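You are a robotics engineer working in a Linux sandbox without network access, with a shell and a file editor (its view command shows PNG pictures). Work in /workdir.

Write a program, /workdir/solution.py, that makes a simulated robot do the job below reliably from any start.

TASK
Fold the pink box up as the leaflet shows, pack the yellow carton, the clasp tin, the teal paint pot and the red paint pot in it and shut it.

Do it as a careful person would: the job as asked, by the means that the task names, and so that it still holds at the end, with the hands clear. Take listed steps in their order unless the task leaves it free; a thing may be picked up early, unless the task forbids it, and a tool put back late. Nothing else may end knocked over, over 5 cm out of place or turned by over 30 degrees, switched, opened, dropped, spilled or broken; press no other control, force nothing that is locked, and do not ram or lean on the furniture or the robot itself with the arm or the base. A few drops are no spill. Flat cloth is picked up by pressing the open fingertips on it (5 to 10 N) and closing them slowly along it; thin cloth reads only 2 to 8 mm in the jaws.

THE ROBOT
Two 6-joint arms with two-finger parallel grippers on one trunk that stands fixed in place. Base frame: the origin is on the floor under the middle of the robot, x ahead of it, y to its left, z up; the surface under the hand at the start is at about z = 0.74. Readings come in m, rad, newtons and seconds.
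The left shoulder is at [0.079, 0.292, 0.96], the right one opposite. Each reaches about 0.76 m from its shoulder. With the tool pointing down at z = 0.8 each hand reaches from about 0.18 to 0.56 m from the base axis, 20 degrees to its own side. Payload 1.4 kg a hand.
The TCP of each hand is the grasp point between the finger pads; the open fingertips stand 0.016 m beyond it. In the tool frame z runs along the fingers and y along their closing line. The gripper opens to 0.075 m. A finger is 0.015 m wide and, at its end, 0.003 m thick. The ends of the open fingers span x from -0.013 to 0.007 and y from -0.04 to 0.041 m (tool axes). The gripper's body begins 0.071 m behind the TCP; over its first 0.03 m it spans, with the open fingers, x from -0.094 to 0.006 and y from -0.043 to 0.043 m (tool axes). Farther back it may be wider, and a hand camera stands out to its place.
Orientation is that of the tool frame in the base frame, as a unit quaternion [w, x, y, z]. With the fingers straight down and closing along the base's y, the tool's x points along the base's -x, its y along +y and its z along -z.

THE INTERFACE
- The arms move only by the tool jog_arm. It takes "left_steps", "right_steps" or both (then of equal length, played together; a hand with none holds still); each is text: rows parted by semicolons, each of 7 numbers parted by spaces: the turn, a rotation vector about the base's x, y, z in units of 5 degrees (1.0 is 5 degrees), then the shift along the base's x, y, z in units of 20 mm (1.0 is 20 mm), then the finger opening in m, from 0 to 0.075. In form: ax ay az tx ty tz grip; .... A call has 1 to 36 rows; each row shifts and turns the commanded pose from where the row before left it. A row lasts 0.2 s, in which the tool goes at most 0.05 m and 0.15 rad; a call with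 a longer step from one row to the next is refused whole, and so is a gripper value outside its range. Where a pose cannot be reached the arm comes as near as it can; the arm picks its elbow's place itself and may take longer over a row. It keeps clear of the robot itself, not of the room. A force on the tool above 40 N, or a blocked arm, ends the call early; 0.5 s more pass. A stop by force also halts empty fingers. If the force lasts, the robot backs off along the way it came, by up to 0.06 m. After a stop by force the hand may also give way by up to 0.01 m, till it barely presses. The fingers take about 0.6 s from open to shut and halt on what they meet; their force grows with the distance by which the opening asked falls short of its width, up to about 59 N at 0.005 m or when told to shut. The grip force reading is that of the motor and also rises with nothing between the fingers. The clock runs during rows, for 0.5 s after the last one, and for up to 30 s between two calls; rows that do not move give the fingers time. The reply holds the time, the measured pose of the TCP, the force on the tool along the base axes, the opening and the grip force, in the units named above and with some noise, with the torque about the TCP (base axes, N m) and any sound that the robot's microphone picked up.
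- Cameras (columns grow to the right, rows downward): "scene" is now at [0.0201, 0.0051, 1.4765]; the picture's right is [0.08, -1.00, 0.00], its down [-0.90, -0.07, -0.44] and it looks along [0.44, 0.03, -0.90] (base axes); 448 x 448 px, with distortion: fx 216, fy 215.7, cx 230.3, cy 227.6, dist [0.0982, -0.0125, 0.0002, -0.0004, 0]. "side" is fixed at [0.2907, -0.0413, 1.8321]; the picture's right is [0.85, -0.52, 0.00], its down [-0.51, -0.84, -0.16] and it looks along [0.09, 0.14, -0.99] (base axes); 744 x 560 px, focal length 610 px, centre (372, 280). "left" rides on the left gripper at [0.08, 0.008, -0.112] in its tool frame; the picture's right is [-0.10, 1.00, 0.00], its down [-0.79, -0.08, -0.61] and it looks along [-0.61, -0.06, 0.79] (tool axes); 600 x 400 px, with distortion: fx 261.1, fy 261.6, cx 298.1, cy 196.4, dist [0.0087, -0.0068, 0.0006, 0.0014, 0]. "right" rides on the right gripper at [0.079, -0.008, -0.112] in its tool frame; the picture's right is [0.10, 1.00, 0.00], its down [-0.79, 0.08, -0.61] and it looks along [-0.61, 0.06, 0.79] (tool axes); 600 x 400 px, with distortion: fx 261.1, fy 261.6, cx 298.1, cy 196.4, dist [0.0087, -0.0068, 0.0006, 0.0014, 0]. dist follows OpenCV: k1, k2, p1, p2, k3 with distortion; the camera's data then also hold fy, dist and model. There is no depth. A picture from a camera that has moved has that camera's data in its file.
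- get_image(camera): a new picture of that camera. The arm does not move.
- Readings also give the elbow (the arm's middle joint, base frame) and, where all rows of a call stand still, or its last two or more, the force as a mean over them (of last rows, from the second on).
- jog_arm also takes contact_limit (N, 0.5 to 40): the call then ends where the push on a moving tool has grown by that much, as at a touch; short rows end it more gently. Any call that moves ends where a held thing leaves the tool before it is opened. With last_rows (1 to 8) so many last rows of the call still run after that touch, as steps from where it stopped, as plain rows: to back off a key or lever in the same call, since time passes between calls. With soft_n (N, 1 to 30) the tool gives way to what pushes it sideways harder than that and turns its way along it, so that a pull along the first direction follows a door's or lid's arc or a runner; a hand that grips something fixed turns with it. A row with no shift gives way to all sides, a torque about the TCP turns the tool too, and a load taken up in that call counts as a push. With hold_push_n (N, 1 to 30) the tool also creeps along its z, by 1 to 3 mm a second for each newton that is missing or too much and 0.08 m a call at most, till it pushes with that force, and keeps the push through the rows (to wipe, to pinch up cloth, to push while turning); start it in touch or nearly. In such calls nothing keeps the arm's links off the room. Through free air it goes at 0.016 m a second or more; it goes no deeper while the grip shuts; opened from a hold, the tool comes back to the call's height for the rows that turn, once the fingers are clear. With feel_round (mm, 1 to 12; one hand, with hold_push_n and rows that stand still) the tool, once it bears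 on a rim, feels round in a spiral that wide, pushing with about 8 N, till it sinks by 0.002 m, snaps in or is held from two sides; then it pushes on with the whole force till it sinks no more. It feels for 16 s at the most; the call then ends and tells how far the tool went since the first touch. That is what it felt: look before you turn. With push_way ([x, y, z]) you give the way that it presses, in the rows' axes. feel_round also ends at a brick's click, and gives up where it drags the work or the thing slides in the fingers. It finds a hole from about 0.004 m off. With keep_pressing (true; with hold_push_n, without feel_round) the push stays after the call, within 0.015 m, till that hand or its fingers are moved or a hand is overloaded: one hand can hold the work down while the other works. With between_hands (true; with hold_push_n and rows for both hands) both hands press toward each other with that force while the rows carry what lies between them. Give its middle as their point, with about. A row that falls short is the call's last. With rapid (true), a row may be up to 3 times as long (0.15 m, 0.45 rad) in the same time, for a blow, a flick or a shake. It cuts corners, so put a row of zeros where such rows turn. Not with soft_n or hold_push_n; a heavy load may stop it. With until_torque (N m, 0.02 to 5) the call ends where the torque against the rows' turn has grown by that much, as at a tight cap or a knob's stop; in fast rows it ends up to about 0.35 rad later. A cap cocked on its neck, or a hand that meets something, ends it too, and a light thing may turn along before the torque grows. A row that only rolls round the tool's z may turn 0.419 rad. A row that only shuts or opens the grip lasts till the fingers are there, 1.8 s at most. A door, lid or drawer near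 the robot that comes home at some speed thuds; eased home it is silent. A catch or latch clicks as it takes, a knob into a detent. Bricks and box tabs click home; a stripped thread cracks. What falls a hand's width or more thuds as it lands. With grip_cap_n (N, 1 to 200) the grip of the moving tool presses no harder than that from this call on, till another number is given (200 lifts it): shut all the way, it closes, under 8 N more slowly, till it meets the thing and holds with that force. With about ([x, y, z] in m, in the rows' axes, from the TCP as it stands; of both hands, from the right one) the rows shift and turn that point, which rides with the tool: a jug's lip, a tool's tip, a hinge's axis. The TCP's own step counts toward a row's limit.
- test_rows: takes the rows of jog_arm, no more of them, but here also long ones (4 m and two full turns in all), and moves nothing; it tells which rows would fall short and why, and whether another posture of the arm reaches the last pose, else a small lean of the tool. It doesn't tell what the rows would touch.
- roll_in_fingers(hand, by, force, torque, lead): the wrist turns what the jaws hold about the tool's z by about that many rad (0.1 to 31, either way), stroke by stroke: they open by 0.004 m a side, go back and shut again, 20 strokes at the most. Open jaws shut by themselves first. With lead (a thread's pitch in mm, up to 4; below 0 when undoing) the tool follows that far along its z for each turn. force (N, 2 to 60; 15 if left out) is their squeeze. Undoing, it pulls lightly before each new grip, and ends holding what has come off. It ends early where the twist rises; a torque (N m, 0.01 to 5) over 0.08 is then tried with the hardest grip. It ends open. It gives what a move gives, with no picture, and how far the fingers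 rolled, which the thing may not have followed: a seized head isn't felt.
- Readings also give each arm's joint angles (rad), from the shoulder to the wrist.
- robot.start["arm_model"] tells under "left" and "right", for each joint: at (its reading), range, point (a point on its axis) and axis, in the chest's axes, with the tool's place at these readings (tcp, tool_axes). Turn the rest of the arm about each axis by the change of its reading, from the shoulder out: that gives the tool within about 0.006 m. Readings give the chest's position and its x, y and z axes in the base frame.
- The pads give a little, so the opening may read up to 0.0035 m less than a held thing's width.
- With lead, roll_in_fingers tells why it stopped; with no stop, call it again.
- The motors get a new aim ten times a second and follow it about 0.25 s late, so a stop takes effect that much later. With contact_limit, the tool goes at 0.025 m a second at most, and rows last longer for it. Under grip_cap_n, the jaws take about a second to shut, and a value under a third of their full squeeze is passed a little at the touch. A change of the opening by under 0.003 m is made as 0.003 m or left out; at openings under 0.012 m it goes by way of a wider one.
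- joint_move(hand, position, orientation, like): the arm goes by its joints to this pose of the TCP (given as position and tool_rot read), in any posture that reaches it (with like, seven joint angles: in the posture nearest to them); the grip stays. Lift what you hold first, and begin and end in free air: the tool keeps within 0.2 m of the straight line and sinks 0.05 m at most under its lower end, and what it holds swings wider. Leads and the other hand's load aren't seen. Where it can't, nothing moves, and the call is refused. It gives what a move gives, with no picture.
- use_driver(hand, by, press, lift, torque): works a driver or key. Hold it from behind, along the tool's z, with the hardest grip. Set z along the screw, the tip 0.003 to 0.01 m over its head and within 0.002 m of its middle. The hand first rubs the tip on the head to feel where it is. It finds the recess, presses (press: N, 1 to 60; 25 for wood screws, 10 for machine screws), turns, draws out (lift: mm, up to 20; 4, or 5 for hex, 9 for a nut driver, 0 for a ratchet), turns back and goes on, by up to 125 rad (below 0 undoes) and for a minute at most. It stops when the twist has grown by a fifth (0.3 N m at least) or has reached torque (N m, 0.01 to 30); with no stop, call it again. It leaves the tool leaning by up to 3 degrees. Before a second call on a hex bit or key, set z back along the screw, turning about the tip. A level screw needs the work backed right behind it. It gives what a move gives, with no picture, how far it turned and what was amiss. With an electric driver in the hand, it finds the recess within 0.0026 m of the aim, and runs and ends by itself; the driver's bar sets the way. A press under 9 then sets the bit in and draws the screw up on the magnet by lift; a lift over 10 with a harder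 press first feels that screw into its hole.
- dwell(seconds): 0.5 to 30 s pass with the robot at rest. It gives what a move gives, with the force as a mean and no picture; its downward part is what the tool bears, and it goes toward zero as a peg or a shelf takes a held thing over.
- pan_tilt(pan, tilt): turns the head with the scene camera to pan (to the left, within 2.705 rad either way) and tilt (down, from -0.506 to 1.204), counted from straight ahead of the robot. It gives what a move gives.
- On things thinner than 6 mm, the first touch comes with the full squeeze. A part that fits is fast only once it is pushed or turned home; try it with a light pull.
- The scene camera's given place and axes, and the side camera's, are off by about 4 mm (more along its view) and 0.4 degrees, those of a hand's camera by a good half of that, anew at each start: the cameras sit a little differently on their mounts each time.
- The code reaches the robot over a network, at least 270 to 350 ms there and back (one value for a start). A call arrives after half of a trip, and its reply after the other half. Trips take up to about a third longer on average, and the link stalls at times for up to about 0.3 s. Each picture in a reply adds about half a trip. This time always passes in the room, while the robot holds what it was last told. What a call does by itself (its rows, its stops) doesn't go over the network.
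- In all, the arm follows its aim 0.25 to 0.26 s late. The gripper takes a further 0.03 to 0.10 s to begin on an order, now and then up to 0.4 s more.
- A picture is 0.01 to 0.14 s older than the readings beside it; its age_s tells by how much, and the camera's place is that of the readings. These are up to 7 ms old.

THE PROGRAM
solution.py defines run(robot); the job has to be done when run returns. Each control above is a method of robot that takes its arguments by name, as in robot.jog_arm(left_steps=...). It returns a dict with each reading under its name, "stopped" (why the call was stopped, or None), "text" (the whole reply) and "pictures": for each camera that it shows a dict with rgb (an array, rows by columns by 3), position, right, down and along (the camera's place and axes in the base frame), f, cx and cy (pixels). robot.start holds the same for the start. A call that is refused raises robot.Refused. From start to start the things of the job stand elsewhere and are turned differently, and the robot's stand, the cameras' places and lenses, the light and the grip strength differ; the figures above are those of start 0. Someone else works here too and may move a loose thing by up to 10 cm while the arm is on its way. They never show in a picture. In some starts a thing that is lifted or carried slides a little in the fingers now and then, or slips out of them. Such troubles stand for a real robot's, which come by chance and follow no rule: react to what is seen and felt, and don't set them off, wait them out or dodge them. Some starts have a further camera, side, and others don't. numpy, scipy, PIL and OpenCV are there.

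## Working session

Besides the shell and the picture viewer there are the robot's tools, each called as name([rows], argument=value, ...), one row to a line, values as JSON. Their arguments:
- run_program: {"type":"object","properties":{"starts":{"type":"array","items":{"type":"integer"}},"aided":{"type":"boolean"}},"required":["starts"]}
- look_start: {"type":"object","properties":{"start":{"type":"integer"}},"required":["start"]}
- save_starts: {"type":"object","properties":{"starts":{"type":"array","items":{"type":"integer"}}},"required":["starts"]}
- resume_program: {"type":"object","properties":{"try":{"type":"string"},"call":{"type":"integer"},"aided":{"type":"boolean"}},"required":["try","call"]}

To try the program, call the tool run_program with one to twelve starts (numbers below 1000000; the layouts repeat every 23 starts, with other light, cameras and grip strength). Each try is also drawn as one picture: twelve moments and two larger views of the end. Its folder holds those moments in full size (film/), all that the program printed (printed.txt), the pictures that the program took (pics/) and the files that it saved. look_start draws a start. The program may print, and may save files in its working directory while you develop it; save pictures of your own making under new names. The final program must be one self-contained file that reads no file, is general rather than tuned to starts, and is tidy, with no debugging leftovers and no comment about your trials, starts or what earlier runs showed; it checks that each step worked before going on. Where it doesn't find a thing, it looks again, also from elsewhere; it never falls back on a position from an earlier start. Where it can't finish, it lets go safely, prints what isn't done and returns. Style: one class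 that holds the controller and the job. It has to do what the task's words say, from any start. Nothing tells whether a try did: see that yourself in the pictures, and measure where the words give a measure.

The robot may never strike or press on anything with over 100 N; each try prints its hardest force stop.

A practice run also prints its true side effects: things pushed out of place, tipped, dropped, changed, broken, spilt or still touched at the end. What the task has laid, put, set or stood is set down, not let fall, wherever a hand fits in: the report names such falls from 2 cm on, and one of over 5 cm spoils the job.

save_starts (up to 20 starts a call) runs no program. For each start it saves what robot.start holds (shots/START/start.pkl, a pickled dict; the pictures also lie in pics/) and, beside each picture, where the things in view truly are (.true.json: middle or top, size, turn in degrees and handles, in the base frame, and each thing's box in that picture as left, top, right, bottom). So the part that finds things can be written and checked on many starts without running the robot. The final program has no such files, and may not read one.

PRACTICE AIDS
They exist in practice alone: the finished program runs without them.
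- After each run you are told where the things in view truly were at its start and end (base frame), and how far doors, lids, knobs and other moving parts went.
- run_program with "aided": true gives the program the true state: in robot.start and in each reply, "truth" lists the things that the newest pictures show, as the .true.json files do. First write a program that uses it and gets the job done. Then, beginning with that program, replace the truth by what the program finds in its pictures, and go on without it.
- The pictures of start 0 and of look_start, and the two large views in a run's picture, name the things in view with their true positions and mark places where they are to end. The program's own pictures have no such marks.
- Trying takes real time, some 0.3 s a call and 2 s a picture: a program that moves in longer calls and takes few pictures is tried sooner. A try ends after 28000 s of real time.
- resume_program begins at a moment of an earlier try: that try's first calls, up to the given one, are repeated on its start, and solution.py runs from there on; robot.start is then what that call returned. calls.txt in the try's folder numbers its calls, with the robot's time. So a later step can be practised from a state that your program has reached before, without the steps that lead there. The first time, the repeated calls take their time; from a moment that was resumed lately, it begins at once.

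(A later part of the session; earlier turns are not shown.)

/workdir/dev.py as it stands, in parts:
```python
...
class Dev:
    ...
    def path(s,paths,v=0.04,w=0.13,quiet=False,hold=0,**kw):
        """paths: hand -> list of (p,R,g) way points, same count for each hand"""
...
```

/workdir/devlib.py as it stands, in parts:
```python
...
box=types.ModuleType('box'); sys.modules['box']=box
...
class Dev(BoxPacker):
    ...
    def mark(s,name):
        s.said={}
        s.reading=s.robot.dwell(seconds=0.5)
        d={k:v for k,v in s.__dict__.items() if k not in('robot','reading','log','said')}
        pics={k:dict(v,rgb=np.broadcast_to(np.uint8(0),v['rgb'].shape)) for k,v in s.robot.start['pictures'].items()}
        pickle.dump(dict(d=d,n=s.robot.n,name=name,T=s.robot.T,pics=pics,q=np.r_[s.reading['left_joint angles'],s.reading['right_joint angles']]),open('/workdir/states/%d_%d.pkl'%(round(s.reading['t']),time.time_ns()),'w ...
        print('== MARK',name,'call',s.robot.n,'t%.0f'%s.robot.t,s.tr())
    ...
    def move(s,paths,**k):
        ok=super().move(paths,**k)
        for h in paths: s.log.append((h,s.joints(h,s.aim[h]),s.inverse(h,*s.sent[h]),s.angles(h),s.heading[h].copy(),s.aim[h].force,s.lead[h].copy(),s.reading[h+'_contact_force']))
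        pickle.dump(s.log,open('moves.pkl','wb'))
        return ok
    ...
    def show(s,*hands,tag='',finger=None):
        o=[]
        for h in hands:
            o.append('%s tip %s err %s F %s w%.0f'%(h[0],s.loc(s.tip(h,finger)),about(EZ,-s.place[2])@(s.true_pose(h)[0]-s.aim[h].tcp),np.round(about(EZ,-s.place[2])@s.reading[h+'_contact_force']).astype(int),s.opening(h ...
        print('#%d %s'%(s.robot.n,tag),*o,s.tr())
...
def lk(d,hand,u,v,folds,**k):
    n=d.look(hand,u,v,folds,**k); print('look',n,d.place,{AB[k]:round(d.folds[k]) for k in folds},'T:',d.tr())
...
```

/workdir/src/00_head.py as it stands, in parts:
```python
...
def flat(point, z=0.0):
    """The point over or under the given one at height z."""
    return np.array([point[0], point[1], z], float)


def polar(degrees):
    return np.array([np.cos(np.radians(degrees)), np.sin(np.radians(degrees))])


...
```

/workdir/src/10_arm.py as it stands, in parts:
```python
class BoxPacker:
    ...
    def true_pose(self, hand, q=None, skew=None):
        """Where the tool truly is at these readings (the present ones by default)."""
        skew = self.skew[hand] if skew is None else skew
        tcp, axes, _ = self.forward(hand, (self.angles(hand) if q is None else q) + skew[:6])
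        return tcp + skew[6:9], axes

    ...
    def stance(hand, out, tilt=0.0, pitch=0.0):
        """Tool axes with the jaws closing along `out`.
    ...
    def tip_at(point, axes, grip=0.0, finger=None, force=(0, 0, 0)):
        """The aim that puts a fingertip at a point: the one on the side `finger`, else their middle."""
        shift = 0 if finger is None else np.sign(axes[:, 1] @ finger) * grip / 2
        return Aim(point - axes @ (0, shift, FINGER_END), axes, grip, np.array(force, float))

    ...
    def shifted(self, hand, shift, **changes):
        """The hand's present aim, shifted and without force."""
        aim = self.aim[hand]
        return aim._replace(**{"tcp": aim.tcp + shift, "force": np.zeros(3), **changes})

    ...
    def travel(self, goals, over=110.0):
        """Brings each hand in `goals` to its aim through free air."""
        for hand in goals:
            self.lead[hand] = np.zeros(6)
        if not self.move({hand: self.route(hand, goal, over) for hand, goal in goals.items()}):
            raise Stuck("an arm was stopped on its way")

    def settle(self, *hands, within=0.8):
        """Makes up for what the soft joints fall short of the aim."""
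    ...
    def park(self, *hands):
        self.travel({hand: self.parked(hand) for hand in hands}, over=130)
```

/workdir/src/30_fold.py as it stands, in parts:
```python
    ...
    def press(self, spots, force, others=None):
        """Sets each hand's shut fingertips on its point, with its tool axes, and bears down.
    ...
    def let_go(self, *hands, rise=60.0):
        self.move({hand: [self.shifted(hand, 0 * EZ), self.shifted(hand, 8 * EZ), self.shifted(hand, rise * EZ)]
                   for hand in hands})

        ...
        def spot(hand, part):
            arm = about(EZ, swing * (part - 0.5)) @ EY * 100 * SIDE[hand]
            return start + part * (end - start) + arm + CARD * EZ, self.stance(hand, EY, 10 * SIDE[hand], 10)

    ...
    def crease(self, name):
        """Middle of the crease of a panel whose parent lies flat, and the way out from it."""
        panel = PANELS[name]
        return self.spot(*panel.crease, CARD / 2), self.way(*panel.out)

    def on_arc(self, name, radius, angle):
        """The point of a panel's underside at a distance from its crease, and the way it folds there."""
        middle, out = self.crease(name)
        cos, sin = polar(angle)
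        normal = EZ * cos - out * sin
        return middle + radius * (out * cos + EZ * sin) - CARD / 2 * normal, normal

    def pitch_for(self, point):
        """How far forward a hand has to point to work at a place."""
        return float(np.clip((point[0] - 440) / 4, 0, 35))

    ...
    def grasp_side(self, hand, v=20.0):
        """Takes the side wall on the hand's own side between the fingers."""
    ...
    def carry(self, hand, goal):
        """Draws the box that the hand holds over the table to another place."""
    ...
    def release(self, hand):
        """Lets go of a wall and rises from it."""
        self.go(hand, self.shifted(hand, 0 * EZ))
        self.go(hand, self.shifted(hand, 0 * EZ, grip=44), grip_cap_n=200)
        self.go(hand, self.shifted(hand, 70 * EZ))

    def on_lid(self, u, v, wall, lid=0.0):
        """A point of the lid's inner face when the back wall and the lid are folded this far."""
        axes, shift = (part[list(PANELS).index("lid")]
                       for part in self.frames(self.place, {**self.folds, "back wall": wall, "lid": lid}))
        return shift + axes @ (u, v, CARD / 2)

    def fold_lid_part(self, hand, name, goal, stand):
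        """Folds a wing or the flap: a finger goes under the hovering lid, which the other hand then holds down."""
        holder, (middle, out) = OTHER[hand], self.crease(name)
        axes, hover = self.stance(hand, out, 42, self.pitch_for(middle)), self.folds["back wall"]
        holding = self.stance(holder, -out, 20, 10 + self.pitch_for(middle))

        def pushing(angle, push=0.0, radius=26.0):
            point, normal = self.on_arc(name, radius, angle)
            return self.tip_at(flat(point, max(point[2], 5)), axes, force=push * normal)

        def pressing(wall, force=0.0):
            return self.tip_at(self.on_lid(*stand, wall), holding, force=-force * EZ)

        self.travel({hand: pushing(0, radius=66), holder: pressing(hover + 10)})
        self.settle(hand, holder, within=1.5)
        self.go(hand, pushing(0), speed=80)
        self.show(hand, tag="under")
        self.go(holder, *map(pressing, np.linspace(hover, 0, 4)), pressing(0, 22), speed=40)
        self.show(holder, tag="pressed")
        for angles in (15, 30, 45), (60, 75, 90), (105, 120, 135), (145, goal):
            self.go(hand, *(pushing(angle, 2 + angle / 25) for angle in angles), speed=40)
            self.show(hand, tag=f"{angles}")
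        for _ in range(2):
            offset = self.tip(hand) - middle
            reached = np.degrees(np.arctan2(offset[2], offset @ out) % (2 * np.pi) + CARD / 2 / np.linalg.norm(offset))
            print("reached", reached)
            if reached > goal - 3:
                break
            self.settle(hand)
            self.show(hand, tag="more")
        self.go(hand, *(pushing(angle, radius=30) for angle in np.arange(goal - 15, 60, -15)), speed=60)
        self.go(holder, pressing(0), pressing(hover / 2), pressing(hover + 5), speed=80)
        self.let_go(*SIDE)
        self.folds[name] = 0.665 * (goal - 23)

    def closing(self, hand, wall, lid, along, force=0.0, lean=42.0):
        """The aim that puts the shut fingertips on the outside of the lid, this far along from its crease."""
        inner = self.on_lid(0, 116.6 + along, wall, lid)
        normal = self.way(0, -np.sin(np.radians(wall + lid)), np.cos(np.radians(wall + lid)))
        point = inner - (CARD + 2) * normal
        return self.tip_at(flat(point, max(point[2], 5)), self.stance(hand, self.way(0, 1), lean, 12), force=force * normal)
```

View /workdir/runs/043_start1/film.png

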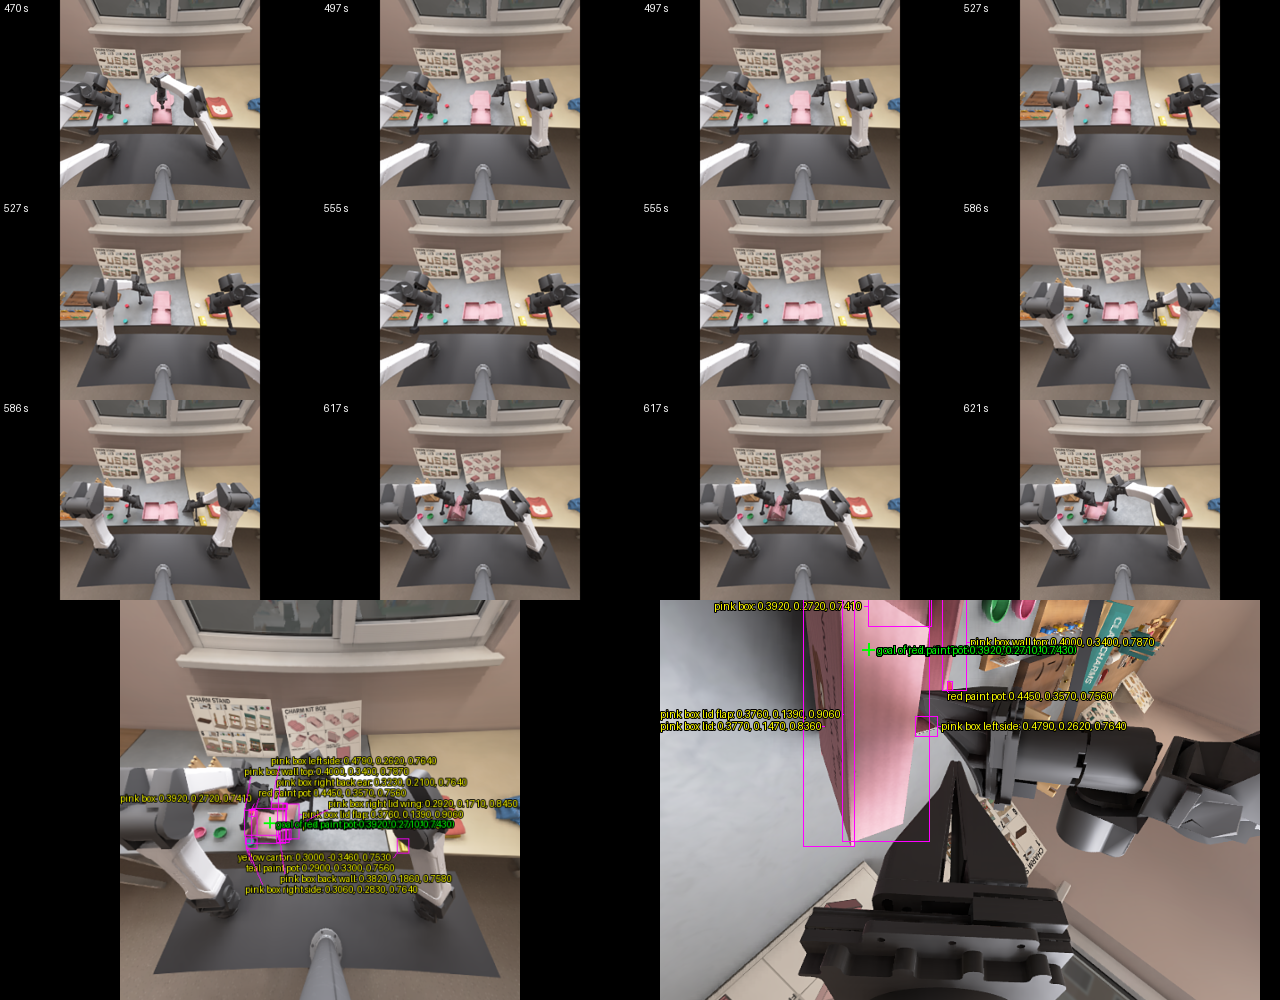

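```bash
cd /workdir; python - <<'E'
s=open('src/30_fold.py').read()
old=s[s.index("    def fold_lid_part(self"):s.index("    def closing(self")]
new='''    def fold_lid_part(self, hand, name, goal, stand):
        """Folds a wing or the flap: a finger goes under the hovering lid, which the other hand then holds down."""
        holder, (middle, out) = OTHER[hand], self.crease(name)
        axes, hover = self.stance(hand, out, 42, self.pitch_for(middle)), self.folds["back wall"]
        holding = self.stance(holder, -out, 20, 10 + self.pitch_for(middle))

        def pushing(angle, push=0.0, radius=27.0):
            point, normal = self.on_arc(name, radius, angle)
            return self.tip_at(flat(point, max(point[2], 3)), axes, np.interp(angle, (20, 70), (70, 26)), out, push * normal)

        def pressing(wall, force=0.0):
            return self.tip_at(self.on_lid(*stand, wall), holding, force=-force * EZ)

        self.travel({hand: pushing(0, radius=66), holder: pressing(hover + 10)})
        self.settle(hand, holder, within=1.5)
        self.go(hand, pushing(0, radius=29), speed=80)
        self.show(hand, tag="under", finger=out)
        self.go(holder, *map(pressing, np.linspace(hover, 0, 4)), pressing(0, 22), speed=40)
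        self.show(holder, tag="pressed")
        self.go(hand, *(pushing(angle, 2 + angle / 25) for angle in np.arange(goal, 10, -15)[::-1]), speed=40)
        self.show(hand, tag="goal", finger=out)
        for force in (14, 20, 26) if goal == 180 else ():
            self.go(hand, pushing(goal, force))
            self.show(hand, tag=f"{force}", finger=out)
        if name == "left wing":
            self.robot.dwell(seconds=15)
        self.go(hand, *(pushing(angle, radius=30) for angle in np.arange(goal - 15, goal / 2 - 25, -15)), speed=60)
        self.go(holder, pressing(0), pressing(hover / 2), pressing(hover + 5), speed=80)
        self.let_go(*SIDE)
        self.folds[name] = goal / 2
        self.show(tag="rest")

'''
s=s.replace(old,new); open('src/30_fold.py','w').write(s)
E
cat > solution.py <<'E'
import sys; sys.path.insert(0,'/workdir')
from devlib import *
def run(robot):
    d=Dev(robot); d.place=np.array([333.5,11,-90])
    for h in ('right','left'):
        d.fold_lid_part(h,h+' wing',180,(-12*SIDE[h],185)); d.park(OTHER[h]); lk(d,h,0,90,{h+' wing':10,'back wall':3})
    d.mark('wings')
    d.grasp_side('left'); d.carry('left',(375,55,-180)); d.release('left'); d.park('left'); lk(d,'right',0,120,{'back wall':3}); d.mark('turned')
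    d.fold_lid_part('right','flap',180,(0,185)); d.mark('flap')
    h='right'; back=d.way(0,1)
    d.press({'left':(d.spot(0,-69.5,47.5),d.stance('left',-back,35,10))},10,{h:d.closing(h,0,0,175)})
    d.show('left',tag='held')
    d.go(h,d.closing(h,0,0,128),speed=80)
    for w,l,s,f,lean in [(22,3,126,.5,42),(36,7,124,1,42),(55,12,120,1,42),(80,18,112,1.5,42),(88,32,110,1.5,42),(86,48,110,1.5,40),(84,60,110,1.5,38),(81,74,110,1.5,35),(80,84,110,2,35),(83,88,110,2,35),(88,90,110,3,35),(90,90,110,8,35)]:
        d.go(h,d.closing(h,w,l,s,f,lean),speed=60); d.show(h,tag='%d %d'%(w,l))
        if d.true_pose(h)[0][2]-d.aim[h].tcp[2]>18: break
    d.let_go('left'); d.show(h,tag='left off')
    d.go(h,d.shifted(h,0*EZ),d.shifted(h,10*EZ),speed=30); d.show(h,tag='eased')
    d.go(h,d.shifted(h,20*EZ),speed=30); d.show(h,tag='eased')
    d.go(h,d.shifted(h,60*EZ+40*back),speed=60); d.show(h,tag='off')
    d.mark('closed')
E
```

```text
(no output)
```

resume_program(try="041_start1", call=251, aided=true)

```text
start 1: the program ran to its end; ended at 636 s after 83 calls; force stops 0; side effects: kit box lid is still touched; picture: runs/044_start1/film.png
truly, at the start (base frame, m): pink box middle [0.461, 0.035, 0.741], turned -91.0 degrees; yellow carton middle [0.366, -0.161, 0.753], turned -152.0 degrees; pink box inside top [0.462, 0.035, 0.743], turned -91.0 degrees; clasp tin middle [0.68, -0.177, 0.751], turned 92.0 degrees; teal paint pot middle [0.405, 0.264, 0.756], turned -136.0 degrees; red paint pot middle [0.564, 0.198, 0.756], turned 179.0 degrees; folded t-shirt middle [0.45, -0.513, 0.771], turned -89.0 degrees; folded t-shirt middle [0.441, -0.51, 0.75], turned -91.0 degrees; pink box left front ear middle [0.367, 0.146, 0.741], turned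 to -0.0 degrees (shut 90.0, open 0.0); pink box inner wall middle [0.315, 0.039, 0.741], turned to 0.0 degrees (shut 90.0, open 0.0); pink box wall top middle [0.341, 0.038, 0.741], turned to -0.0 degrees (shut 90.0, open 0.0); pink box front wall middle [0.367, 0.037, 0.741], turned to -0.0 degrees (shut 90.0, open 0.0); pink box left side middle [0.464, 0.144, 0.741], turned to 0.0 degrees (shut 90.0, open 0.0); pink box right front ear middle [0.361, -0.072, 0.741], turned to -0.0 degrees (shut 90.0, open 0.0); pink box left back ear middle [0.557, 0.141, 0.741], turned to 0.0 degrees (shut 90.0, open 0.0); green clay dish middle [0.34, 0.476, 0.751], turned -90.0 degrees
truly, at the end (base frame, m): pink box middle [0.376, 0.068, 0.741], turned 178.0 degrees; yellow carton middle [0.3, -0.346, 0.753], turned 180.0 degrees; pink box inside top [0.376, 0.066, 0.743], turned 178.0 degrees; clasp tin middle [0.458, -0.337, 0.751], turned 81.0 degrees; teal paint pot middle [0.29, 0.329, 0.756], turned -130.0 degrees; red paint pot middle [0.444, 0.353, 0.756], turned -171.0 degrees; pink box lid flap middle [0.376, 0.074, 0.875], turned to 98.8 degrees (shut 90.0, open 0.0); pink box lid middle [0.375, 0.021, 0.836], turned to 59.3 degrees (shut 90.0, open 0.0); pink box wall top middle [0.378, 0.137, 0.787], turned to 80.1 degrees (shut 90.0, open 0.0); pink box right lid wing middle [0.295, 0.038, 0.828], turned to 97.9 degrees (shut 90.0, open 0.0); pink box inner wall middle [0.378, 0.133, 0.766], turned to 98.9 degrees (shut 90.0, open 0.0); pink box left lid wing middle [0.453, 0.034, 0.828], turned to 103.2 degrees (shut 90.0, open 0.0); pink box back wall middle [0.374, -0.012, 0.763], turned to 68.6 degrees (shut 90.0, open 0.0); pink box right side middle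 [0.289, 0.071, 0.764], turned to 89.5 degrees (shut 90.0, open 0.0); pink box right back ear middle [0.313, 0.001, 0.764], turned to 88.0 degrees (shut 90.0, open 0.0); pink box left side middle [0.463, 0.066, 0.764], turned to 89.5 degrees (shut 90.0, open 0.0)
truly, parts that move: pink box left front ear turns from 90 (shut) to 0 (open) degrees: -0 at the start, -0 to -0 on the way, -0 at the end; pink box inner wall turns from 90 (shut) to 0 (open) degrees: 0 at the start, 0 to 99.2 on the way, 98.9 at the end; pink box wall top turns from 90 (shut) to 0 (open) degrees: -0 at the start, -0 to 80.1 on the way, 80.1 at the end; pink box front wall turns from 90 (shut) to 0 (open) degrees: -0 at the start, -0 to 90.6 on the way, 89.4 at the end; pink box left side turns from 90 (shut) to 0 (open) degrees: 0 at the start, 0 to 90.5 on the way, 89.5 at the end; pink box right front ear turns from 90 (shut) to 0 (open) degrees: -0 at the start, -0 to 90.8 on the way, 89.6 at the end; pink box left back ear turns from 90 (shut) to 0 (open) degrees: 0 at the start, 0 to 80.3 on the way, 80.3 at the end; pink box right back ear turns from 90 (shut) to 0 (open) degrees: 82.3 at the start, 82.2 to 88 on the way, 88 at the end
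79.3   2.5] err [ 0.3  0.2 -0.4] F [-3  1 -1] w70  | 377 51 1 y-180 t0
#303 pressed l tip [  1.6 180.2  -0.2] err [ 1.6 -4.4 -2.6] F [ 0 -1 22] w0 FL=14 | 376 51 17 y-180 t13
#304 goal r tip [ -1.2 224.    1.4] err [-1.1  0.9 -1.6] F [ 2 -1  9] w26 FL=172 | 376 51 17 y-180 t13
#305 14 r tip [ -1.1 224.7   0.5] err [-1.   1.7 -2.7] F [ 3  0 14] w25  | 376 51 18 y-180 t13
#306 20 r tip [ -0.3 223.9  -0.4] err [-0.1  1.  -3.6] F [-4  1 16] w25  | 376 51 18 y-180 t13
#307 26 r tip [ -0.3 224.4  -0.9] err [-0.1  1.5 -4.2] F [-2  1 21] w25  | 376 51 18 y-180 t13
#310 rest FL=98 | 376 53 1 y-180 t0
== MARK flap call 311 t599 LS=90 RS=89 LBE=80 RBE=82 WT=80 BW=13 LW=103 RW=98 FL=98 | 376 53 1 y-180 t0
#316 held l tip [  1.2 -69.3  44.9] err [ 1.3  0.2 -2.6] F [ 0 -1 12] w0  | 376 53 1 y-180 t0
#318 22 3 r tip [ -0.3 230.3  67.1] err [-0.4  1.4 -1.4] F [-1  1 -3] w0 LID=3 | 377 53 1 y-180 t0
#319 36 7 r tip [ -0.7 199.8 109.1] err [-0.7 -1.1 -0.9] F [ 1  1 -2] w0 LS=89 LID=8 | 377 53 2 y-180 t0
#320 55 12 r tip [  1.  146.2 146.6] err [ 1.1 -1.  -0.8] F [-1  1 -3] w0 LID=11 | 377 53 3 y-180 t1
#321 80 18 r tip [ -0.2  65.6 157.3] err [-0.2 -1.3  0.2] F [3 4 1] w0  | 377 53 2 y-180 t1
#322 88 32 r tip [  0.3  21.3 140.2] err [ 0.3  0.3 -2.9] F [4 6 1] w0 LID=26 | 377 53 3 y-180 t1
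#323 86 48 r tip [  0.5   0.  125.9] err [ 0.4 -0.6 -1.6] F [4 4 1] w0 LID=41 | 377 53 2 y-180 t1
#324 84 60 r tip [  1.2 -10.6 113.1] err [ 1.2  0.2 -0.3] F [2 4 1] w0 BW=91 LID=50 | 377 53 1 y-180 t0
#325 81 74 r tip [  1.1 -21.6  95.5] err [ 1.1 -1.8  0.3] F [4 4 3] w0 LID=62 | 377 53 1 y-180 t0
#326 80 84 r tip [  0.8 -27.1  79.3] err [ 0.6 -1.5  0.2] F [2 3 2] w0 LID=72 | 377 53 1 y-180 t0
#327 83 88 r tip [  0.9 -30.8  65.1] err [ 0.8  0.4 -1.3] F [2 2 2] w0 LID=80 | 377 53 1 y-180 t0
#328 88 90 r tip [  1.3 -32.7  50.5] err [ 1.2  3.8 -2.8] F [2 3 4] w0 LID=89 | 377 53 1 y-180 t0
#329 90 90 r tip [  2.3 -31.8  42.8] err [ 2.3  6.3 -6.5] F [1 2 7] w0 LID=93 | 377 53 1 y-180 t0
#330 left off r tip [  2.4 -31.8  42.8] err [ 2.4  6.3 -6.5] F [0 2 7] w0  | 377 53 1 y-180 t0
#331 eased r tip [ -1.  -37.7  58.4] err [-1.   0.8 -1.1] F [ 1  0 -2] w0 LID=86 | 377 54 1 y180 t0
#332 eased r tip [ -1.3 -38.1  77.1] err [-1.3  0.4 -2.4] F [-1  0 -1] w0 BW=86 LID=80 | 377 56 1 y180 t0
#333 off r tip [  0.3   2.1 136.1] err [ 0.1  0.6 -3.5] F [ 0  0 -2] w0 BW=69 LID=59 | 376 68 1 y178 t0
== MARK closed call 334 t635 RS=90 RFE=90 FW=89 WT=80 IW=99 BW=69 LID=59 LW=103 RW=98 FL=99 | 376 68 1 y178 t0
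```

```bash
cd /workdir; head -32 runs/044_start1/printed.txt
```

```text
resumed hover # 251 dq -0.0018
#255 under r tip [111.3 182.9   2.8] err [ 0.2 -0.  -0.1] F [ 1 -6  2] w70 LS=90 RS=89 LBE=80 RBE=82 IW=99 BW=15 | 334 11 1 y-90 t0
#256 pressed l tip [ 12.1 180.1  -2.7] err [ 0.2 -4.7 -5. ] F [-4 -4 24] w0 RW=12 | 338 13 19 y-91 t14
#257 goal r tip [ 60.5 181.7   1.7] err [ 5.3 -1.3 -1.6] F [ 7 -5 16] w25 RW=172 | 338 13 19 y-91 t14
#258 14 r tip [ 60.8 180.9   0.4] err [ 5.8 -2.  -2.9] F [ 9 -4 22] w25  | 338 13 19 y-91 t14
#259 20 r tip [ 61.6 177.9  -2.4] err [ 6.8 -4.8 -5.7] F [ 9  0 24] w25  | 338 13 19 y-91 t14
#260 26 r tip [ 63.  175.6  -6.3] err [ 8.2 -7.  -9.8] F [ 5  1 26] w24  | 338 13 19 y-91 t14
#263 rest RW=98 | 336 13 1 y-91 t0
look 72 [332.9  11.4 -91. ] {'RW': 98, 'BW': 13} T:  | 336 13 1 y-91 t0
#271 under l tip [-110.6  185.2    6. ] err [0.3 1.9 3. ] F [ 0 -4  1] w70  | 336 13 1 y-91 t0
#272 pressed r tip [ -9.7 181.7  -3.4] err [ 2.3 -3.1 -5.7] F [ 2 -3 22] w0 BW=13 LW=12 | 337 9 18 y-90 t13
#273 goal l tip [-56.5 184.5   3.1] err [-1.5  1.5  0.1] F [-4 -6 16] w26 LW=172 | 337 9 18 y-90 t13
#274 14 l tip [-56.5 184.    2.7] err [-1.6  1.  -0.4] F [-4  1 15] w26  | 337 9 18 y-90 t13
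#275 20 l tip [-57.2 183.    0.9] err [-2.3  0.1 -2.3] F [-5 -1 23] w25  | 337 9 18 y-90 t13
#276 26 l tip [-58.3 179.5  -2. ] err [-3.5 -3.2 -5.2] F [-4 -1 25] w25  | 337 9 18 y-90 t13
#280 rest LW=103 | 335 10 1 y-90 t0
look 54 [332.    8.9 -90. ] {'LW': 91, 'BW': 10} T:  | 335 10 1 y-90 t0
== MARK wings call 284 t548 LS=90 RS=89 LBE=80 RBE=82 WT=80 IW=99 BW=13 LW=103 RW=98 | 335 10 1 y-90 t0
#288 grasp l tip [-85.   19.6  14.8] err [ 1.4 -0.4  0.8] F [0 0 0] w2  | 336 9 2 y-90 t0
#292 carried l tip [-88.   20.7  14.6] err [-1.4  0.7  0.6] F [-3  4  7] w2  | 377 51 1 y-180 t0
look 128 [ 370.6   50.  -180.1] {'BW': 10} T:  | 377 51 1 y-180 t0
== MARK turned call 299 t576 LS=90 RS=89 LBE=80 RBE=82 WT=80 BW=13 LW=103 RW=98 | 377 51 1 y-180 t0
#302 under r tip [  0.2 279.3   2.5] err [ 0.3  0.2 -0.4] F [-3  1 -1] w70  | 377 51 1 y-180 t0
#303 pressed l tip [  1.6 180.2  -0.2] err [ 1.6 -4.4 -2.6] F [ 0 -1 22] w0 FL=14 | 376 51 17 y-180 t13
#304 goal r tip [ -1.2 224.    1.4] err [-1.1  0.9 -1.6] F [ 2 -1  9] w26 FL=172 | 376 51 17 y-180 t13
#305 14 r tip [ -1.1 224.7   0.5] err [-1.   1.7 -2.7] F [ 3  0 14] w25  | 376 51 18 y-180 t13
#306 20 r tip [ -0.3 223.9  -0.4] err [-0.1  1.  -3.6] F [-4  1 16] w25  | 376 51 18 y-180 t13
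#307 26 r tip [ -0.3 224.4  -0.9] err [-0.1  1.5 -4.2] F [-2  1 21] w25  | 376 51 18 y-180 t13
#310 rest FL=98 | 376 53 1 y-180 t0
== MARK flap call 311 t599 LS=90 RS=89 LBE=80 RBE=82 WT=80 BW=13 LW=103 RW=98 FL=98 | 376 53 1 y-180 t0
#316 held l tip [  1.2 -69.3  44.9] err [ 1.3  0.2 -2.6] F [ 0 -1 12] w0  | 376 53 1 y-180 t0
#318 22 3 r tip [ -0.3 230.3  67.1] err [-0.4  1.4 -1.4] F [-1  1 -3] w0 LID=3 | 377 53 1 y-180 t0
```

```bash
cd /workdir; cat >> src/30_fold.py <<'E'

    def shut(self, hand):
        """One hand swings the lid over and presses it home; the other steadies the tray, then tucks the flap in."""
        guide, back = OTHER[hand], self.way(0, 1)
        pushing = partial(self.closing, hand)

        def guiding(v, z, push=0.0):
            return self.tip_at(self.spot(0, v, z), self.stance(guide, -back, 42, 10), force=push * back)

        self.press({guide: (self.spot(0, -69.5, 47.5), self.stance(guide, -back, 35, 10))}, 10, {hand: pushing(0, 0, 175)})
        self.go(hand, pushing(0, 0, 128), pushing(22, 3, 126, 0.5), pushing(36, 7, 124, 1), pushing(55, 11, 122, 1),
                pushing(72, 11, 120, 1), pushing(90, 11, 118, 1.5), pushing(90, 30, 116, 1.5), speed=80)
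        self.show(hand, tag="120")
        self.go(guide, self.shifted(guide, 0 * EZ), guiding(-80, 62), guiding(-115, 70), speed=80)
        self.go(hand, *(pushing(90, lid, along, 1.5, 35) for lid, along in [(43, 113), (57, 109), (70, 105)]), speed=60)
        self.settle(hand, within=1.5)
        self.show(hand, tag="160")
        self.go(guide, guiding(-102, 92), speed=60)
        self.settle(guide, within=1.5)
        for step in (-86, 80, 1), (-72, 70, 4), (-57, 67, 6):
            self.go(guide, guiding(*step), speed=30)
            self.show(guide, tag="flap")
        for lid, step in (74, (-57, 60, 6)), (78, (-59, 55, 6)):
            self.move({hand: [pushing(90, lid, 105, 4, 35)], guide: [guiding(*step)]}, speed=15)
            self.show(hand, guide, tag="tuck")
        self.move({hand: [pushing(90, 81, 105, 4, 35)], guide: [guiding(-90, 62)]}, speed=40)
        self.show(hand, tag="in")
        self.go(hand, pushing(90, 90, 108, 5, 35), speed=20)
        self.show(hand, tag="down")
        self.go(hand, pushing(90, 91, 108, 10, 35), speed=20)
        self.show(hand, tag="pressed")
E
cat > solution.py <<'E'
import sys; sys.path.insert(0,'/workdir')
from devlib import *
def run(robot):
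    d=Dev(robot); d.place=np.array([376,51,-180])
    d.fold_lid_part('right','flap',105,(0,185)); d.mark('flap')
    h='right'; back=d.way(0,1)
    d.shut(h)
    d.go(h,d.shifted(h,0*EZ),d.shifted(h,10*EZ),speed=30); d.show(h,tag='eased')
    d.go(h,d.shifted(h,20*EZ),speed=30); d.show(h,tag='eased')
    d.park('left','right'); d.mark('closed'); d.robot.dwell(seconds=20); lk(d,'right',0,0,{}); d.mark('later')
E
```

```text
(no output)
```

resume_program(try="044_start1", call=299, aided=true)

```text
start 1: the program ran to its end; ended at 665 s after 37 calls; force stops 0; side effects: none; picture: runs/045_start1/film.png
truly, at the start (base frame, m): pink box middle [0.461, 0.035, 0.741], turned -91.0 degrees; yellow carton middle [0.366, -0.161, 0.753], turned -152.0 degrees; pink box inside top [0.462, 0.035, 0.743], turned -91.0 degrees; clasp tin middle [0.68, -0.177, 0.751], turned 92.0 degrees; teal paint pot middle [0.405, 0.264, 0.756], turned -136.0 degrees; red paint pot middle [0.564, 0.198, 0.756], turned 179.0 degrees; folded t-shirt middle [0.45, -0.513, 0.771], turned -89.0 degrees; folded t-shirt middle [0.441, -0.51, 0.75], turned -91.0 degrees; pink box left front ear middle [0.367, 0.146, 0.741], turned to -0.0 degrees (shut 90.0, open 0.0); pink box inner wall middle [0.315, 0.039, 0.741], turned to 0.0 degrees (shut 90.0, open 0.0); pink box wall top middle [0.341, 0.038, 0.741], turned to -0.0 degrees (shut 90.0, open 0.0); pink box front wall middle [0.367, 0.037, 0.741], turned to -0.0 degrees (shut 90.0, open 0.0); pink box left side middle [0.464, 0.144, 0.741], turned to 0.0 degrees (shut 90.0, open 0.0); pink box right front ear middle [0.361, -0.072, 0.741], turned to -0.0 degrees (shut 90.0, open 0.0); pink box left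 back ear middle [0.557, 0.141, 0.741], turned to 0.0 degrees (shut 90.0, open 0.0); green clay dish middle [0.34, 0.476, 0.751], turned -90.0 degrees
truly, at the end (base frame, m): pink box middle [0.402, 0.295, 0.741], turned 173.0 degrees; yellow carton middle [0.3, -0.346, 0.753], turned 180.0 degrees; pink box inside top [0.402, 0.294, 0.743], turned 173.0 degrees; clasp tin middle [0.458, -0.337, 0.751], turned 81.0 degrees; teal paint pot middle [0.288, 0.333, 0.756], turned -123.0 degrees; red paint pot middle [0.448, 0.381, 0.756], turned -178.0 degrees; pink box lid flap middle [0.377, 0.088, 0.872], turned to 50.0 degrees (shut 90.0, open 0.0); pink box lid middle [0.383, 0.137, 0.81], turned to 8.6 degrees (shut 90.0, open 0.0); pink box left lid wing middle [0.461, 0.136, 0.824], turned to 103.2 degrees (shut 90.0, open 0.0); pink box right lid wing middle [0.305, 0.156, 0.824], turned to 97.9 degrees (shut 90.0, open 0.0); pink box back wall middle [0.391, 0.205, 0.754], turned to 32.7 degrees (shut 90.0, open 0.0); pink box left back ear middle [0.455, 0.217, 0.765], turned to 82.8 degrees (shut 90.0, open 0.0); pink box right back ear middle [0.332, 0.232, 0.764], turned to 82.9 degrees (shut 90.0, open 0.0); pink box right side middle [0.316, 0.306, 0.764], turned to 88.7 degrees (shut 90.0, open 0.0); pink box left side middle [0.489, 0.285, 0.764], turned to 88.7 degrees (shut 90.0, open 0.0); pink box wall top middle [0.411, 0.363, 0.787], turned to 80.0 degrees (shut 90.0, open 0.0)
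truly, parts that move: pink box left front ear turns from 90 (shut) to 0 (open) degrees: -0 at the start, -0 to -0 on the way, -0 at the end; pink box inner wall turns from 90 (shut) to 0 (open) degrees: 0 at the start, 0 to 99.2 on the way, 98.9 at the end; pink box wall top turns from 90 (shut) to 0 (open) degrees: -0 at the start, -0 to 80 on the way, 80 at the end; pink box front wall turns from 90 (shut) to 0 (open) degrees: -0 at the start, -0 to 90.4 on the way, 89.4 at the end; pink box left side turns from 90 (shut) to 0 (open) degrees: 0 at the start, 0 to 90.5 on the way, 88.7 at the end; pink box right front ear turns from 90 (shut) to 0 (open) degrees: -0 at the start, -0 to -0 on the way, -0 at the end; pink box left back ear turns from 90 (shut) to 0 (open) degrees: 0 at the start, 0 to 85.7 on the way, 82.8 at the end; pink box right back ear turns from 90 (shut) to 0 (open) degrees: 82.3 at the start, 82.2 to 85.7 on the way, 82.9 at the end
resumed turned # 299 dq -0.0018
#302 under r tip [ -0.3 278.7   2.5] err [-0.3 -0.4 -0.4] F [-1  1  0] w70 LS=90 RS=89 LBE=80 RBE=82 IW=99 BW=13 LW=103 RW=98 | 377 51 1 y-180 t0
#303 pressed l tip [  2.4 179.1  -1.8] err [ 2.3 -5.5 -4.1] F [ 0 -2 23] w0 FL=17 | 377 49 17 y-180 t13
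#304 goal r tip [ -1.1 246.2  25.6] err [-1.1  1.6 -1.9] F [-4  5 -1] w26 FL=100 | 377 49 17 y-180 t13
#307 rest FL=50 | 377 51 1 y180 t0
== MARK flap call 308 t594 LS=90 RS=89 LBE=80 RBE=82 WT=80 BW=13 LW=103 RW=98 FL=50 | 377 51 1 y180 t0
#313 120 r tip [ -0.9  18.7 147.5] err [-0.8  2.4 -0.9] F [4 4 1] w0 LS=89 BW=91 LID=27 | 377 51 3 y180 t1
#318 160 r tip [ -0.2 -26.3  85.7] err [-0.3 -0.2  0.3] F [ 1  0 -2] w0 LBE=84 RBE=84 BW=40 LID=9 | 389 257 1 y176 t0
#321 flap l tip [  1.7 -84.9  81.6] err [1.6 1.  1.5] F [3 0 0] w0  | 389 257 1 y176 t0
#322 flap l tip [  1.2 -67.2  75.1] err [1.1 4.5 4.8] F [ 1 -1  2] w0  | 389 257 1 y176 t0
#323 flap l tip [  2.8 -53.5  71.5] err [2.7 3.2 4.2] F [ 1 -5  3] w0 BW=34 LID=17 | 390 253 2 y176 t1
#324 tuck r tip [  2.8 -18.1  71.5] err [ 2.6  9.9 -6.5] F [ 5 10  3] w0 l tip [  3.  -52.9  64.4] err [3.  3.8 4.1] F [ 0 -4  5] w0 LID=22 | 392 257 10 y176 t7
#325 tuck r tip [  4.3 -16.5  62.7] err [ 4.1 13.3 -8.1] F [2 7 2] w0 l tip [  2.4 -54.5  60.7] err [2.3 4.1 5.4] F [ 3 -5  3] w0 LBE=83 RBE=83 BW=31 LID=20 | 395 263 12 y175 t9
#326 in r tip [  1.  -24.3  61.2] err [ 1.   7.  -4.4] F [4 4 2] w0 LID=9 | 395 274 2 y175 t1
#327 down r tip [  1.8 -28.6  45.6] err [ 1.7  7.4 -3.7] F [0 1 2] w0 BW=30 | 401 291 7 y174 t4
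#328 pressed r tip [  7.3 -19.3  33.3] err [  7.   16.2 -13.7] F [-2  0  0] w0  | 402 294 12 y173 t8
#329 eased r tip [ -3.3 -36.3  59.1] err [-3.1  0.2  1.3] F [-1  0 -3] w0  | 402 295 1 y173 t0
#330 eased r tip [ -2.8 -35.8  78.9] err [-2.6  0.7  1.1] F [-2  0 -2] w0  | 402 295 1 y173 t0
== MARK closed call 332 t638 RS=89 RBE=83 FW=89 WT=80 IW=99 BW=33 LID=9 LW=103 RW=98 FL=50 | 402 295 1 y173 t0
look 64 [ 378.    59.2 -187.1] {} T:  | 402 295 1 y173 t0
== MARK later call 336 t664 LS=89 RS=89 LBE=83 RBE=83 WT=80 BW=33 LID=9 LW=103 RW=98 FL=50 | 402 295 1 y173 t0
```

```bash
cd /workdir; head -9 runs/045_start1/printed.txt
```

```text
resumed turned # 299 dq -0.0018
#302 under r tip [ -0.3 278.7   2.5] err [-0.3 -0.4 -0.4] F [-1  1  0] w70 LS=90 RS=89 LBE=80 RBE=82 IW=99 BW=13 LW=103 RW=98 | 377 51 1 y-180 t0
#303 pressed l tip [  2.4 179.1  -1.8] err [ 2.3 -5.5 -4.1] F [ 0 -2 23] w0 FL=17 | 377 49 17 y-180 t13
#304 goal r tip [ -1.1 246.2  25.6] err [-1.1  1.6 -1.9] F [-4  5 -1] w26 FL=100 | 377 49 17 y-180 t13
#307 rest FL=50 | 377 51 1 y180 t0
== MARK flap call 308 t594 LS=90 RS=89 LBE=80 RBE=82 WT=80 BW=13 LW=103 RW=98 FL=50 | 377 51 1 y180 t0
#313 120 r tip [ -0.9  18.7 147.5] err [-0.8  2.4 -0.9] F [4 4 1] w0 LS=89 BW=91 LID=27 | 377 51 3 y180 t1
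#318 160 r tip [ -0.2 -26.3  85.7] err [-0.3 -0.2  0.3] F [ 1  0 -2] w0 LBE=84 RBE=84 BW=40 LID=9 | 389 257 1 y176 t0
#321 flap l tip [  1.7 -84.9  81.6] err [1.6 1.  1.5] F [3 0 0] w0  | 389 257 1 y176 t0
```

```bash
cd /workdir; python - <<'E'
s=open('src/30_fold.py').read()
s=s[:s.index("    def closing(self")]
s+='''    def shut(self, hand):
        """Shuts the lid.

        One hand swings it over and then straddles its back corner, holding it down and backing the
        box. The other steadies the tray meanwhile, then bends the springy flap in behind the front wall.
        """
        guide, back = OTHER[hand], self.way(0, 1)

        def pushing(wall, lid, along, force=1.5, lean=42.0, grip=0.0):
            cos, sin = polar(wall + lid)
            normal = self.way(0, -sin, cos)
            point = self.on_lid(0, 116.6 + along, wall, lid) - (CARD + 1) * normal
            return self.tip_at(flat(point, max(point[2], 5)), self.stance(hand, back, lean, 12), grip, -back, force * normal)

        def straddling(lean, force=4.0):
            return self.tip_at(self.spot(0, 72, 14), self.stance(hand, back, lean, 12), 75, back, -force * EZ)

        def guiding(v, z, push=0.0):
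            return self.tip_at(self.spot(0, v, z), self.stance(guide, -back, 55, 10), 30, -back, push * back)

        self.press({guide: (self.spot(0, -66, 48), self.stance(guide, -back, 55, 10))}, 10, {hand: pushing(0, 0, 175, 0)})
        self.show(guide, tag="held")
        self.go(hand, pushing(0, 0, 128, 0), pushing(22, 3, 126), pushing(36, 7, 124), pushing(55, 11, 122),
                pushing(72, 11, 120), pushing(90, 11, 118), pushing(90, 30, 112), pushing(90, 45, 100, 2, 35),
                pushing(90, 56, 80, 2, 25), pushing(90, 63, 56, 3, 20), speed=80)
        self.show(hand, tag="153")
        self.go(hand, pushing(90, 63, 54, 3, 20, 75), pushing(90, 64, 54, 3, 35, 75), straddling(48), speed=60)
        self.settle(hand, within=1.5)
        self.show(hand, tag="straddle", finger=back)
        self.go(guide, self.shifted(guide, 0 * EZ), guiding(-100, 62)._replace(grip=0), guiding(-112, 80), guiding(-98, 96), speed=60)
        self.settle(guide, within=1.5)
        self.show(guide, tag="ready", finger=-back)
        for step in (-82, 86, 1), (-68, 74, 4), (-54, 68, 6):
            self.go(guide, guiding(*step), speed=30)
            self.show(guide, tag="flap", finger=-back)
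        for lean, step in (44, (-54, 59, 6)), (39, (-55, 50, 6)), (33, (-66, 52, 2)), (30, (-100, 62)):
            self.move({hand: [straddling(lean, 6)], guide: [guiding(*step)]}, speed=15)
            self.show(guide, tag="tuck", finger=-back)
        self.press({guide: (self.spot(0, -45, 47.6), self.stance(guide, -back, 30, 10))}, 8)
        self.show(guide, tag="pressed")
'''
open('src/30_fold.py','w').write(s)
E
cat > solution.py <<'E'
import sys; sys.path.insert(0,'/workdir')
from devlib import *
def run(robot):
    d=Dev(robot)
    d.shut('right')
    d.let_go('right'); d.show(tag='right off')
    d.let_go('left'); d.show(tag='left off')
    d.park('left','right'); d.mark('closed'); d.robot.dwell(seconds=20); d.mark('later')
E
```

```text
(no output)
```

resume_program(try="045_start1", call=308, aided=true)

```text
start 1: the program ran to its end; ended at 667 s after 28 calls; force stops 0; side effects: none; picture: runs/046_start1/film.png
truly, at the start (base frame, m): pink box middle [0.461, 0.035, 0.741], turned -91.0 degrees; yellow carton middle [0.366, -0.161, 0.753], turned -152.0 degrees; pink box inside top [0.462, 0.035, 0.743], turned -91.0 degrees; clasp tin middle [0.68, -0.177, 0.751], turned 92.0 degrees; teal paint pot middle [0.405, 0.264, 0.756], turned -136.0 degrees; red paint pot middle [0.564, 0.198, 0.756], turned 179.0 degrees; folded t-shirt middle [0.45, -0.513, 0.771], turned -89.0 degrees; folded t-shirt middle [0.441, -0.51, 0.75], turned -91.0 degrees; pink box left front ear middle [0.367, 0.146, 0.741], turned to -0.0 degrees (shut 90.0, open 0.0); pink box inner wall middle [0.315, 0.039, 0.741], turned to 0.0 degrees (shut 90.0, open 0.0); pink box wall top middle [0.341, 0.038, 0.741], turned to -0.0 degrees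 (shut 90.0, open 0.0); pink box front wall middle [0.367, 0.037, 0.741], turned to -0.0 degrees (shut 90.0, open 0.0); pink box left side middle [0.464, 0.144, 0.741], turned to 0.0 degrees (shut 90.0, open 0.0); pink box right front ear middle [0.361, -0.072, 0.741], turned to -0.0 degrees (shut 90.0, open 0.0); pink box left back ear middle [0.557, 0.141, 0.741], turned to 0.0 degrees (shut 90.0, open 0.0); green clay dish middle [0.34, 0.476, 0.751], turned -90.0 degrees
truly, at the end (base frame, m): pink box middle [0.377, 0.057, 0.741], turned -179.0 degrees; yellow carton middle [0.3, -0.346, 0.753], turned 180.0 degrees; pink box inside top [0.377, 0.055, 0.743], turned -179.0 degrees; clasp tin middle [0.458, -0.337, 0.751], turned 81.0 degrees; teal paint pot middle [0.29, 0.329, 0.756], turned -130.0 degrees; red paint pot middle [0.444, 0.353, 0.756], turned -171.0 degrees; pink box wall top middle [0.376, 0.125, 0.787], turned to 80.9 degrees (shut 90.0, open 0.0); pink box front wall middle [0.376, 0.129, 0.764], turned to 89.5 degrees (shut 90.0, open 0.0); pink box inner wall middle [0.376, 0.122, 0.765], turned to 98.6 degrees (shut 90.0, open 0.0); pink box lid flap middle [0.376, 0.117, 0.763], turned to 84.2 degrees (shut 90.0, open 0.0); pink box right side middle [0.29, 0.056, 0.764], turned to 89.6 degrees (shut 90.0, open 0.0); pink box right lid wing middle [0.297, 0.051, 0.767], turned to 97.8 degrees (shut 90.0, open 0.0); green clay dish middle [0.34, 0.476, 0.751], turned -90.0 degrees; pink box lid middle [0.377, 0.05, 0.784], turned to 94.8 degrees (shut 90.0, open 0.0); pink box right back ear middle [0.317, -0.012, 0.764], turned to 89.6 degrees (shut 90.0, open 0.0); pink box back wall middle [0.378, -0.016, 0.764], turned to 87.4 degrees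 (shut 90.0, open 0.0)
truly, parts that move: pink box left front ear turns from 90 (shut) to 0 (open) degrees: -0 at the start, -0 to -0 on the way, -0 at the end; pink box inner wall turns from 90 (shut) to 0 (open) degrees: 0 at the start, 0 to 99.1 on the way, 98.6 at the end; pink box wall top turns from 90 (shut) to 0 (open) degrees: -0 at the start, -0 to 80.9 on the way, 80.9 at the end; pink box front wall turns from 90 (shut) to 0 (open) degrees: -0 at the start, -0 to 90.3 on the way, 89.5 at the end; pink box left side turns from 90 (shut) to 0 (open) degrees: 0 at the start, 0 to 90.5 on the way, 90.5 at the end; pink box right front ear turns from 90 (shut) to 0 (open) degrees: -0 at the start, -0 to 90.4 on the way, 89.6 at the end; pink box left back ear turns from 90 (shut) to 0 (open) degrees: 0 at the start, 0 to 90.7 on the way, 89.6 at the end; pink box lid turns from 90 (shut) to 0 (open) degrees: -0.6 at the start, -0.6 to 94.8 on the way, 94.8 at the end
resumed flap # 308 dq -0.0018
#312 held l tip [  0.1 -66.3  44.9] err [ 0.2 -0.3 -3. ] F [2 0 9] w0 LS=90 RS=89 RFE=90 FW=90 WT=80 IW=99 LW=103 RW=98 FL=50 | 377 51 1 y180 t0
#313 153 r tip [-1.  16.9 77.4] err [-0.9 -5.4  3.5] F [3 4 3] w0 RBE=90 BW=90 LID=61 | 377 51 1 y180 t0
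#317 straddle r tip [ 1.2 72.5 13.5] err [ 0.9  0.3 -0.6] F [ 1  2 -1] w75 LBE=90 LID=66 | 377 51 1 y180 t0
#319 ready l tip [  0.1 -97.3  96.8] err [0.1 0.6 0.6] F [-3  0 -1] w30  | 377 52 1 y180 t0
#320 flap l tip [  0.5 -79.8  89.6] err [0.6 2.  3.4] F [ 1 -1  2] w30  | 378 52 1 y180 t0
#321 flap l tip [  0.8 -64.8  78.9] err [0.8 2.9 4.7] F [ 0 -2  2] w30 FL=79 | 378 52 1 y180 t0
#322 flap l tip [  0.9 -50.9  74.1] err [0.9 2.8 5.9] F [ 1 -6  3] w30 BW=84 LID=73 FL=102 | 378 52 2 y180 t0
#323 tuck l tip [  0.6 -51.6  66.3] err [0.5 2.1 7.2] F [ 2 -5  5] w30 LID=79 FL=89 | 377 46 1 y-180 t0
#324 tuck l tip [  0.5 -54.8  54.3] err [0.5 0.2 4.3] F [ 4 -7  4] w30 BW=90 LID=73 FL=97 | 377 46 1 y-180 t0
#325 tuck l tip [  0.2 -62.3  58.2] err [0.2 3.2 6. ] F [ 0  1 -2] w30 BW=87 LID=87 FL=90 | 377 50 1 y-179 t0
#326 tuck l tip [ -0.6 -99.5  65.9] err [-0.5  0.5  3.7] F [-3  1 -1] w30 LID=90 | 377 52 1 y-179 t0
#330 pressed l tip [ -0.5 -50.4  41.9] err [-0.6 -5.  -5.5] F [-2  1  1] w0 LID=94 FL=86 | 377 56 1 y-179 t0
#331 right off FL=84 | 377 57 1 y-179 t0
#332 left off  | 377 57 1 y-179 t0
== MARK closed call 334 t644 RS=90 RFE=90 RBE=90 FW=90 WT=81 IW=99 LID=95 RW=98 FL=84 | 377 57 1 y-179 t0
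== MARK later call 336 t666 RS=90 RFE=90 RBE=90 FW=90 WT=81 IW=99 LID=95 RW=98 FL=84 | 377 57 1 y-179 t0
```

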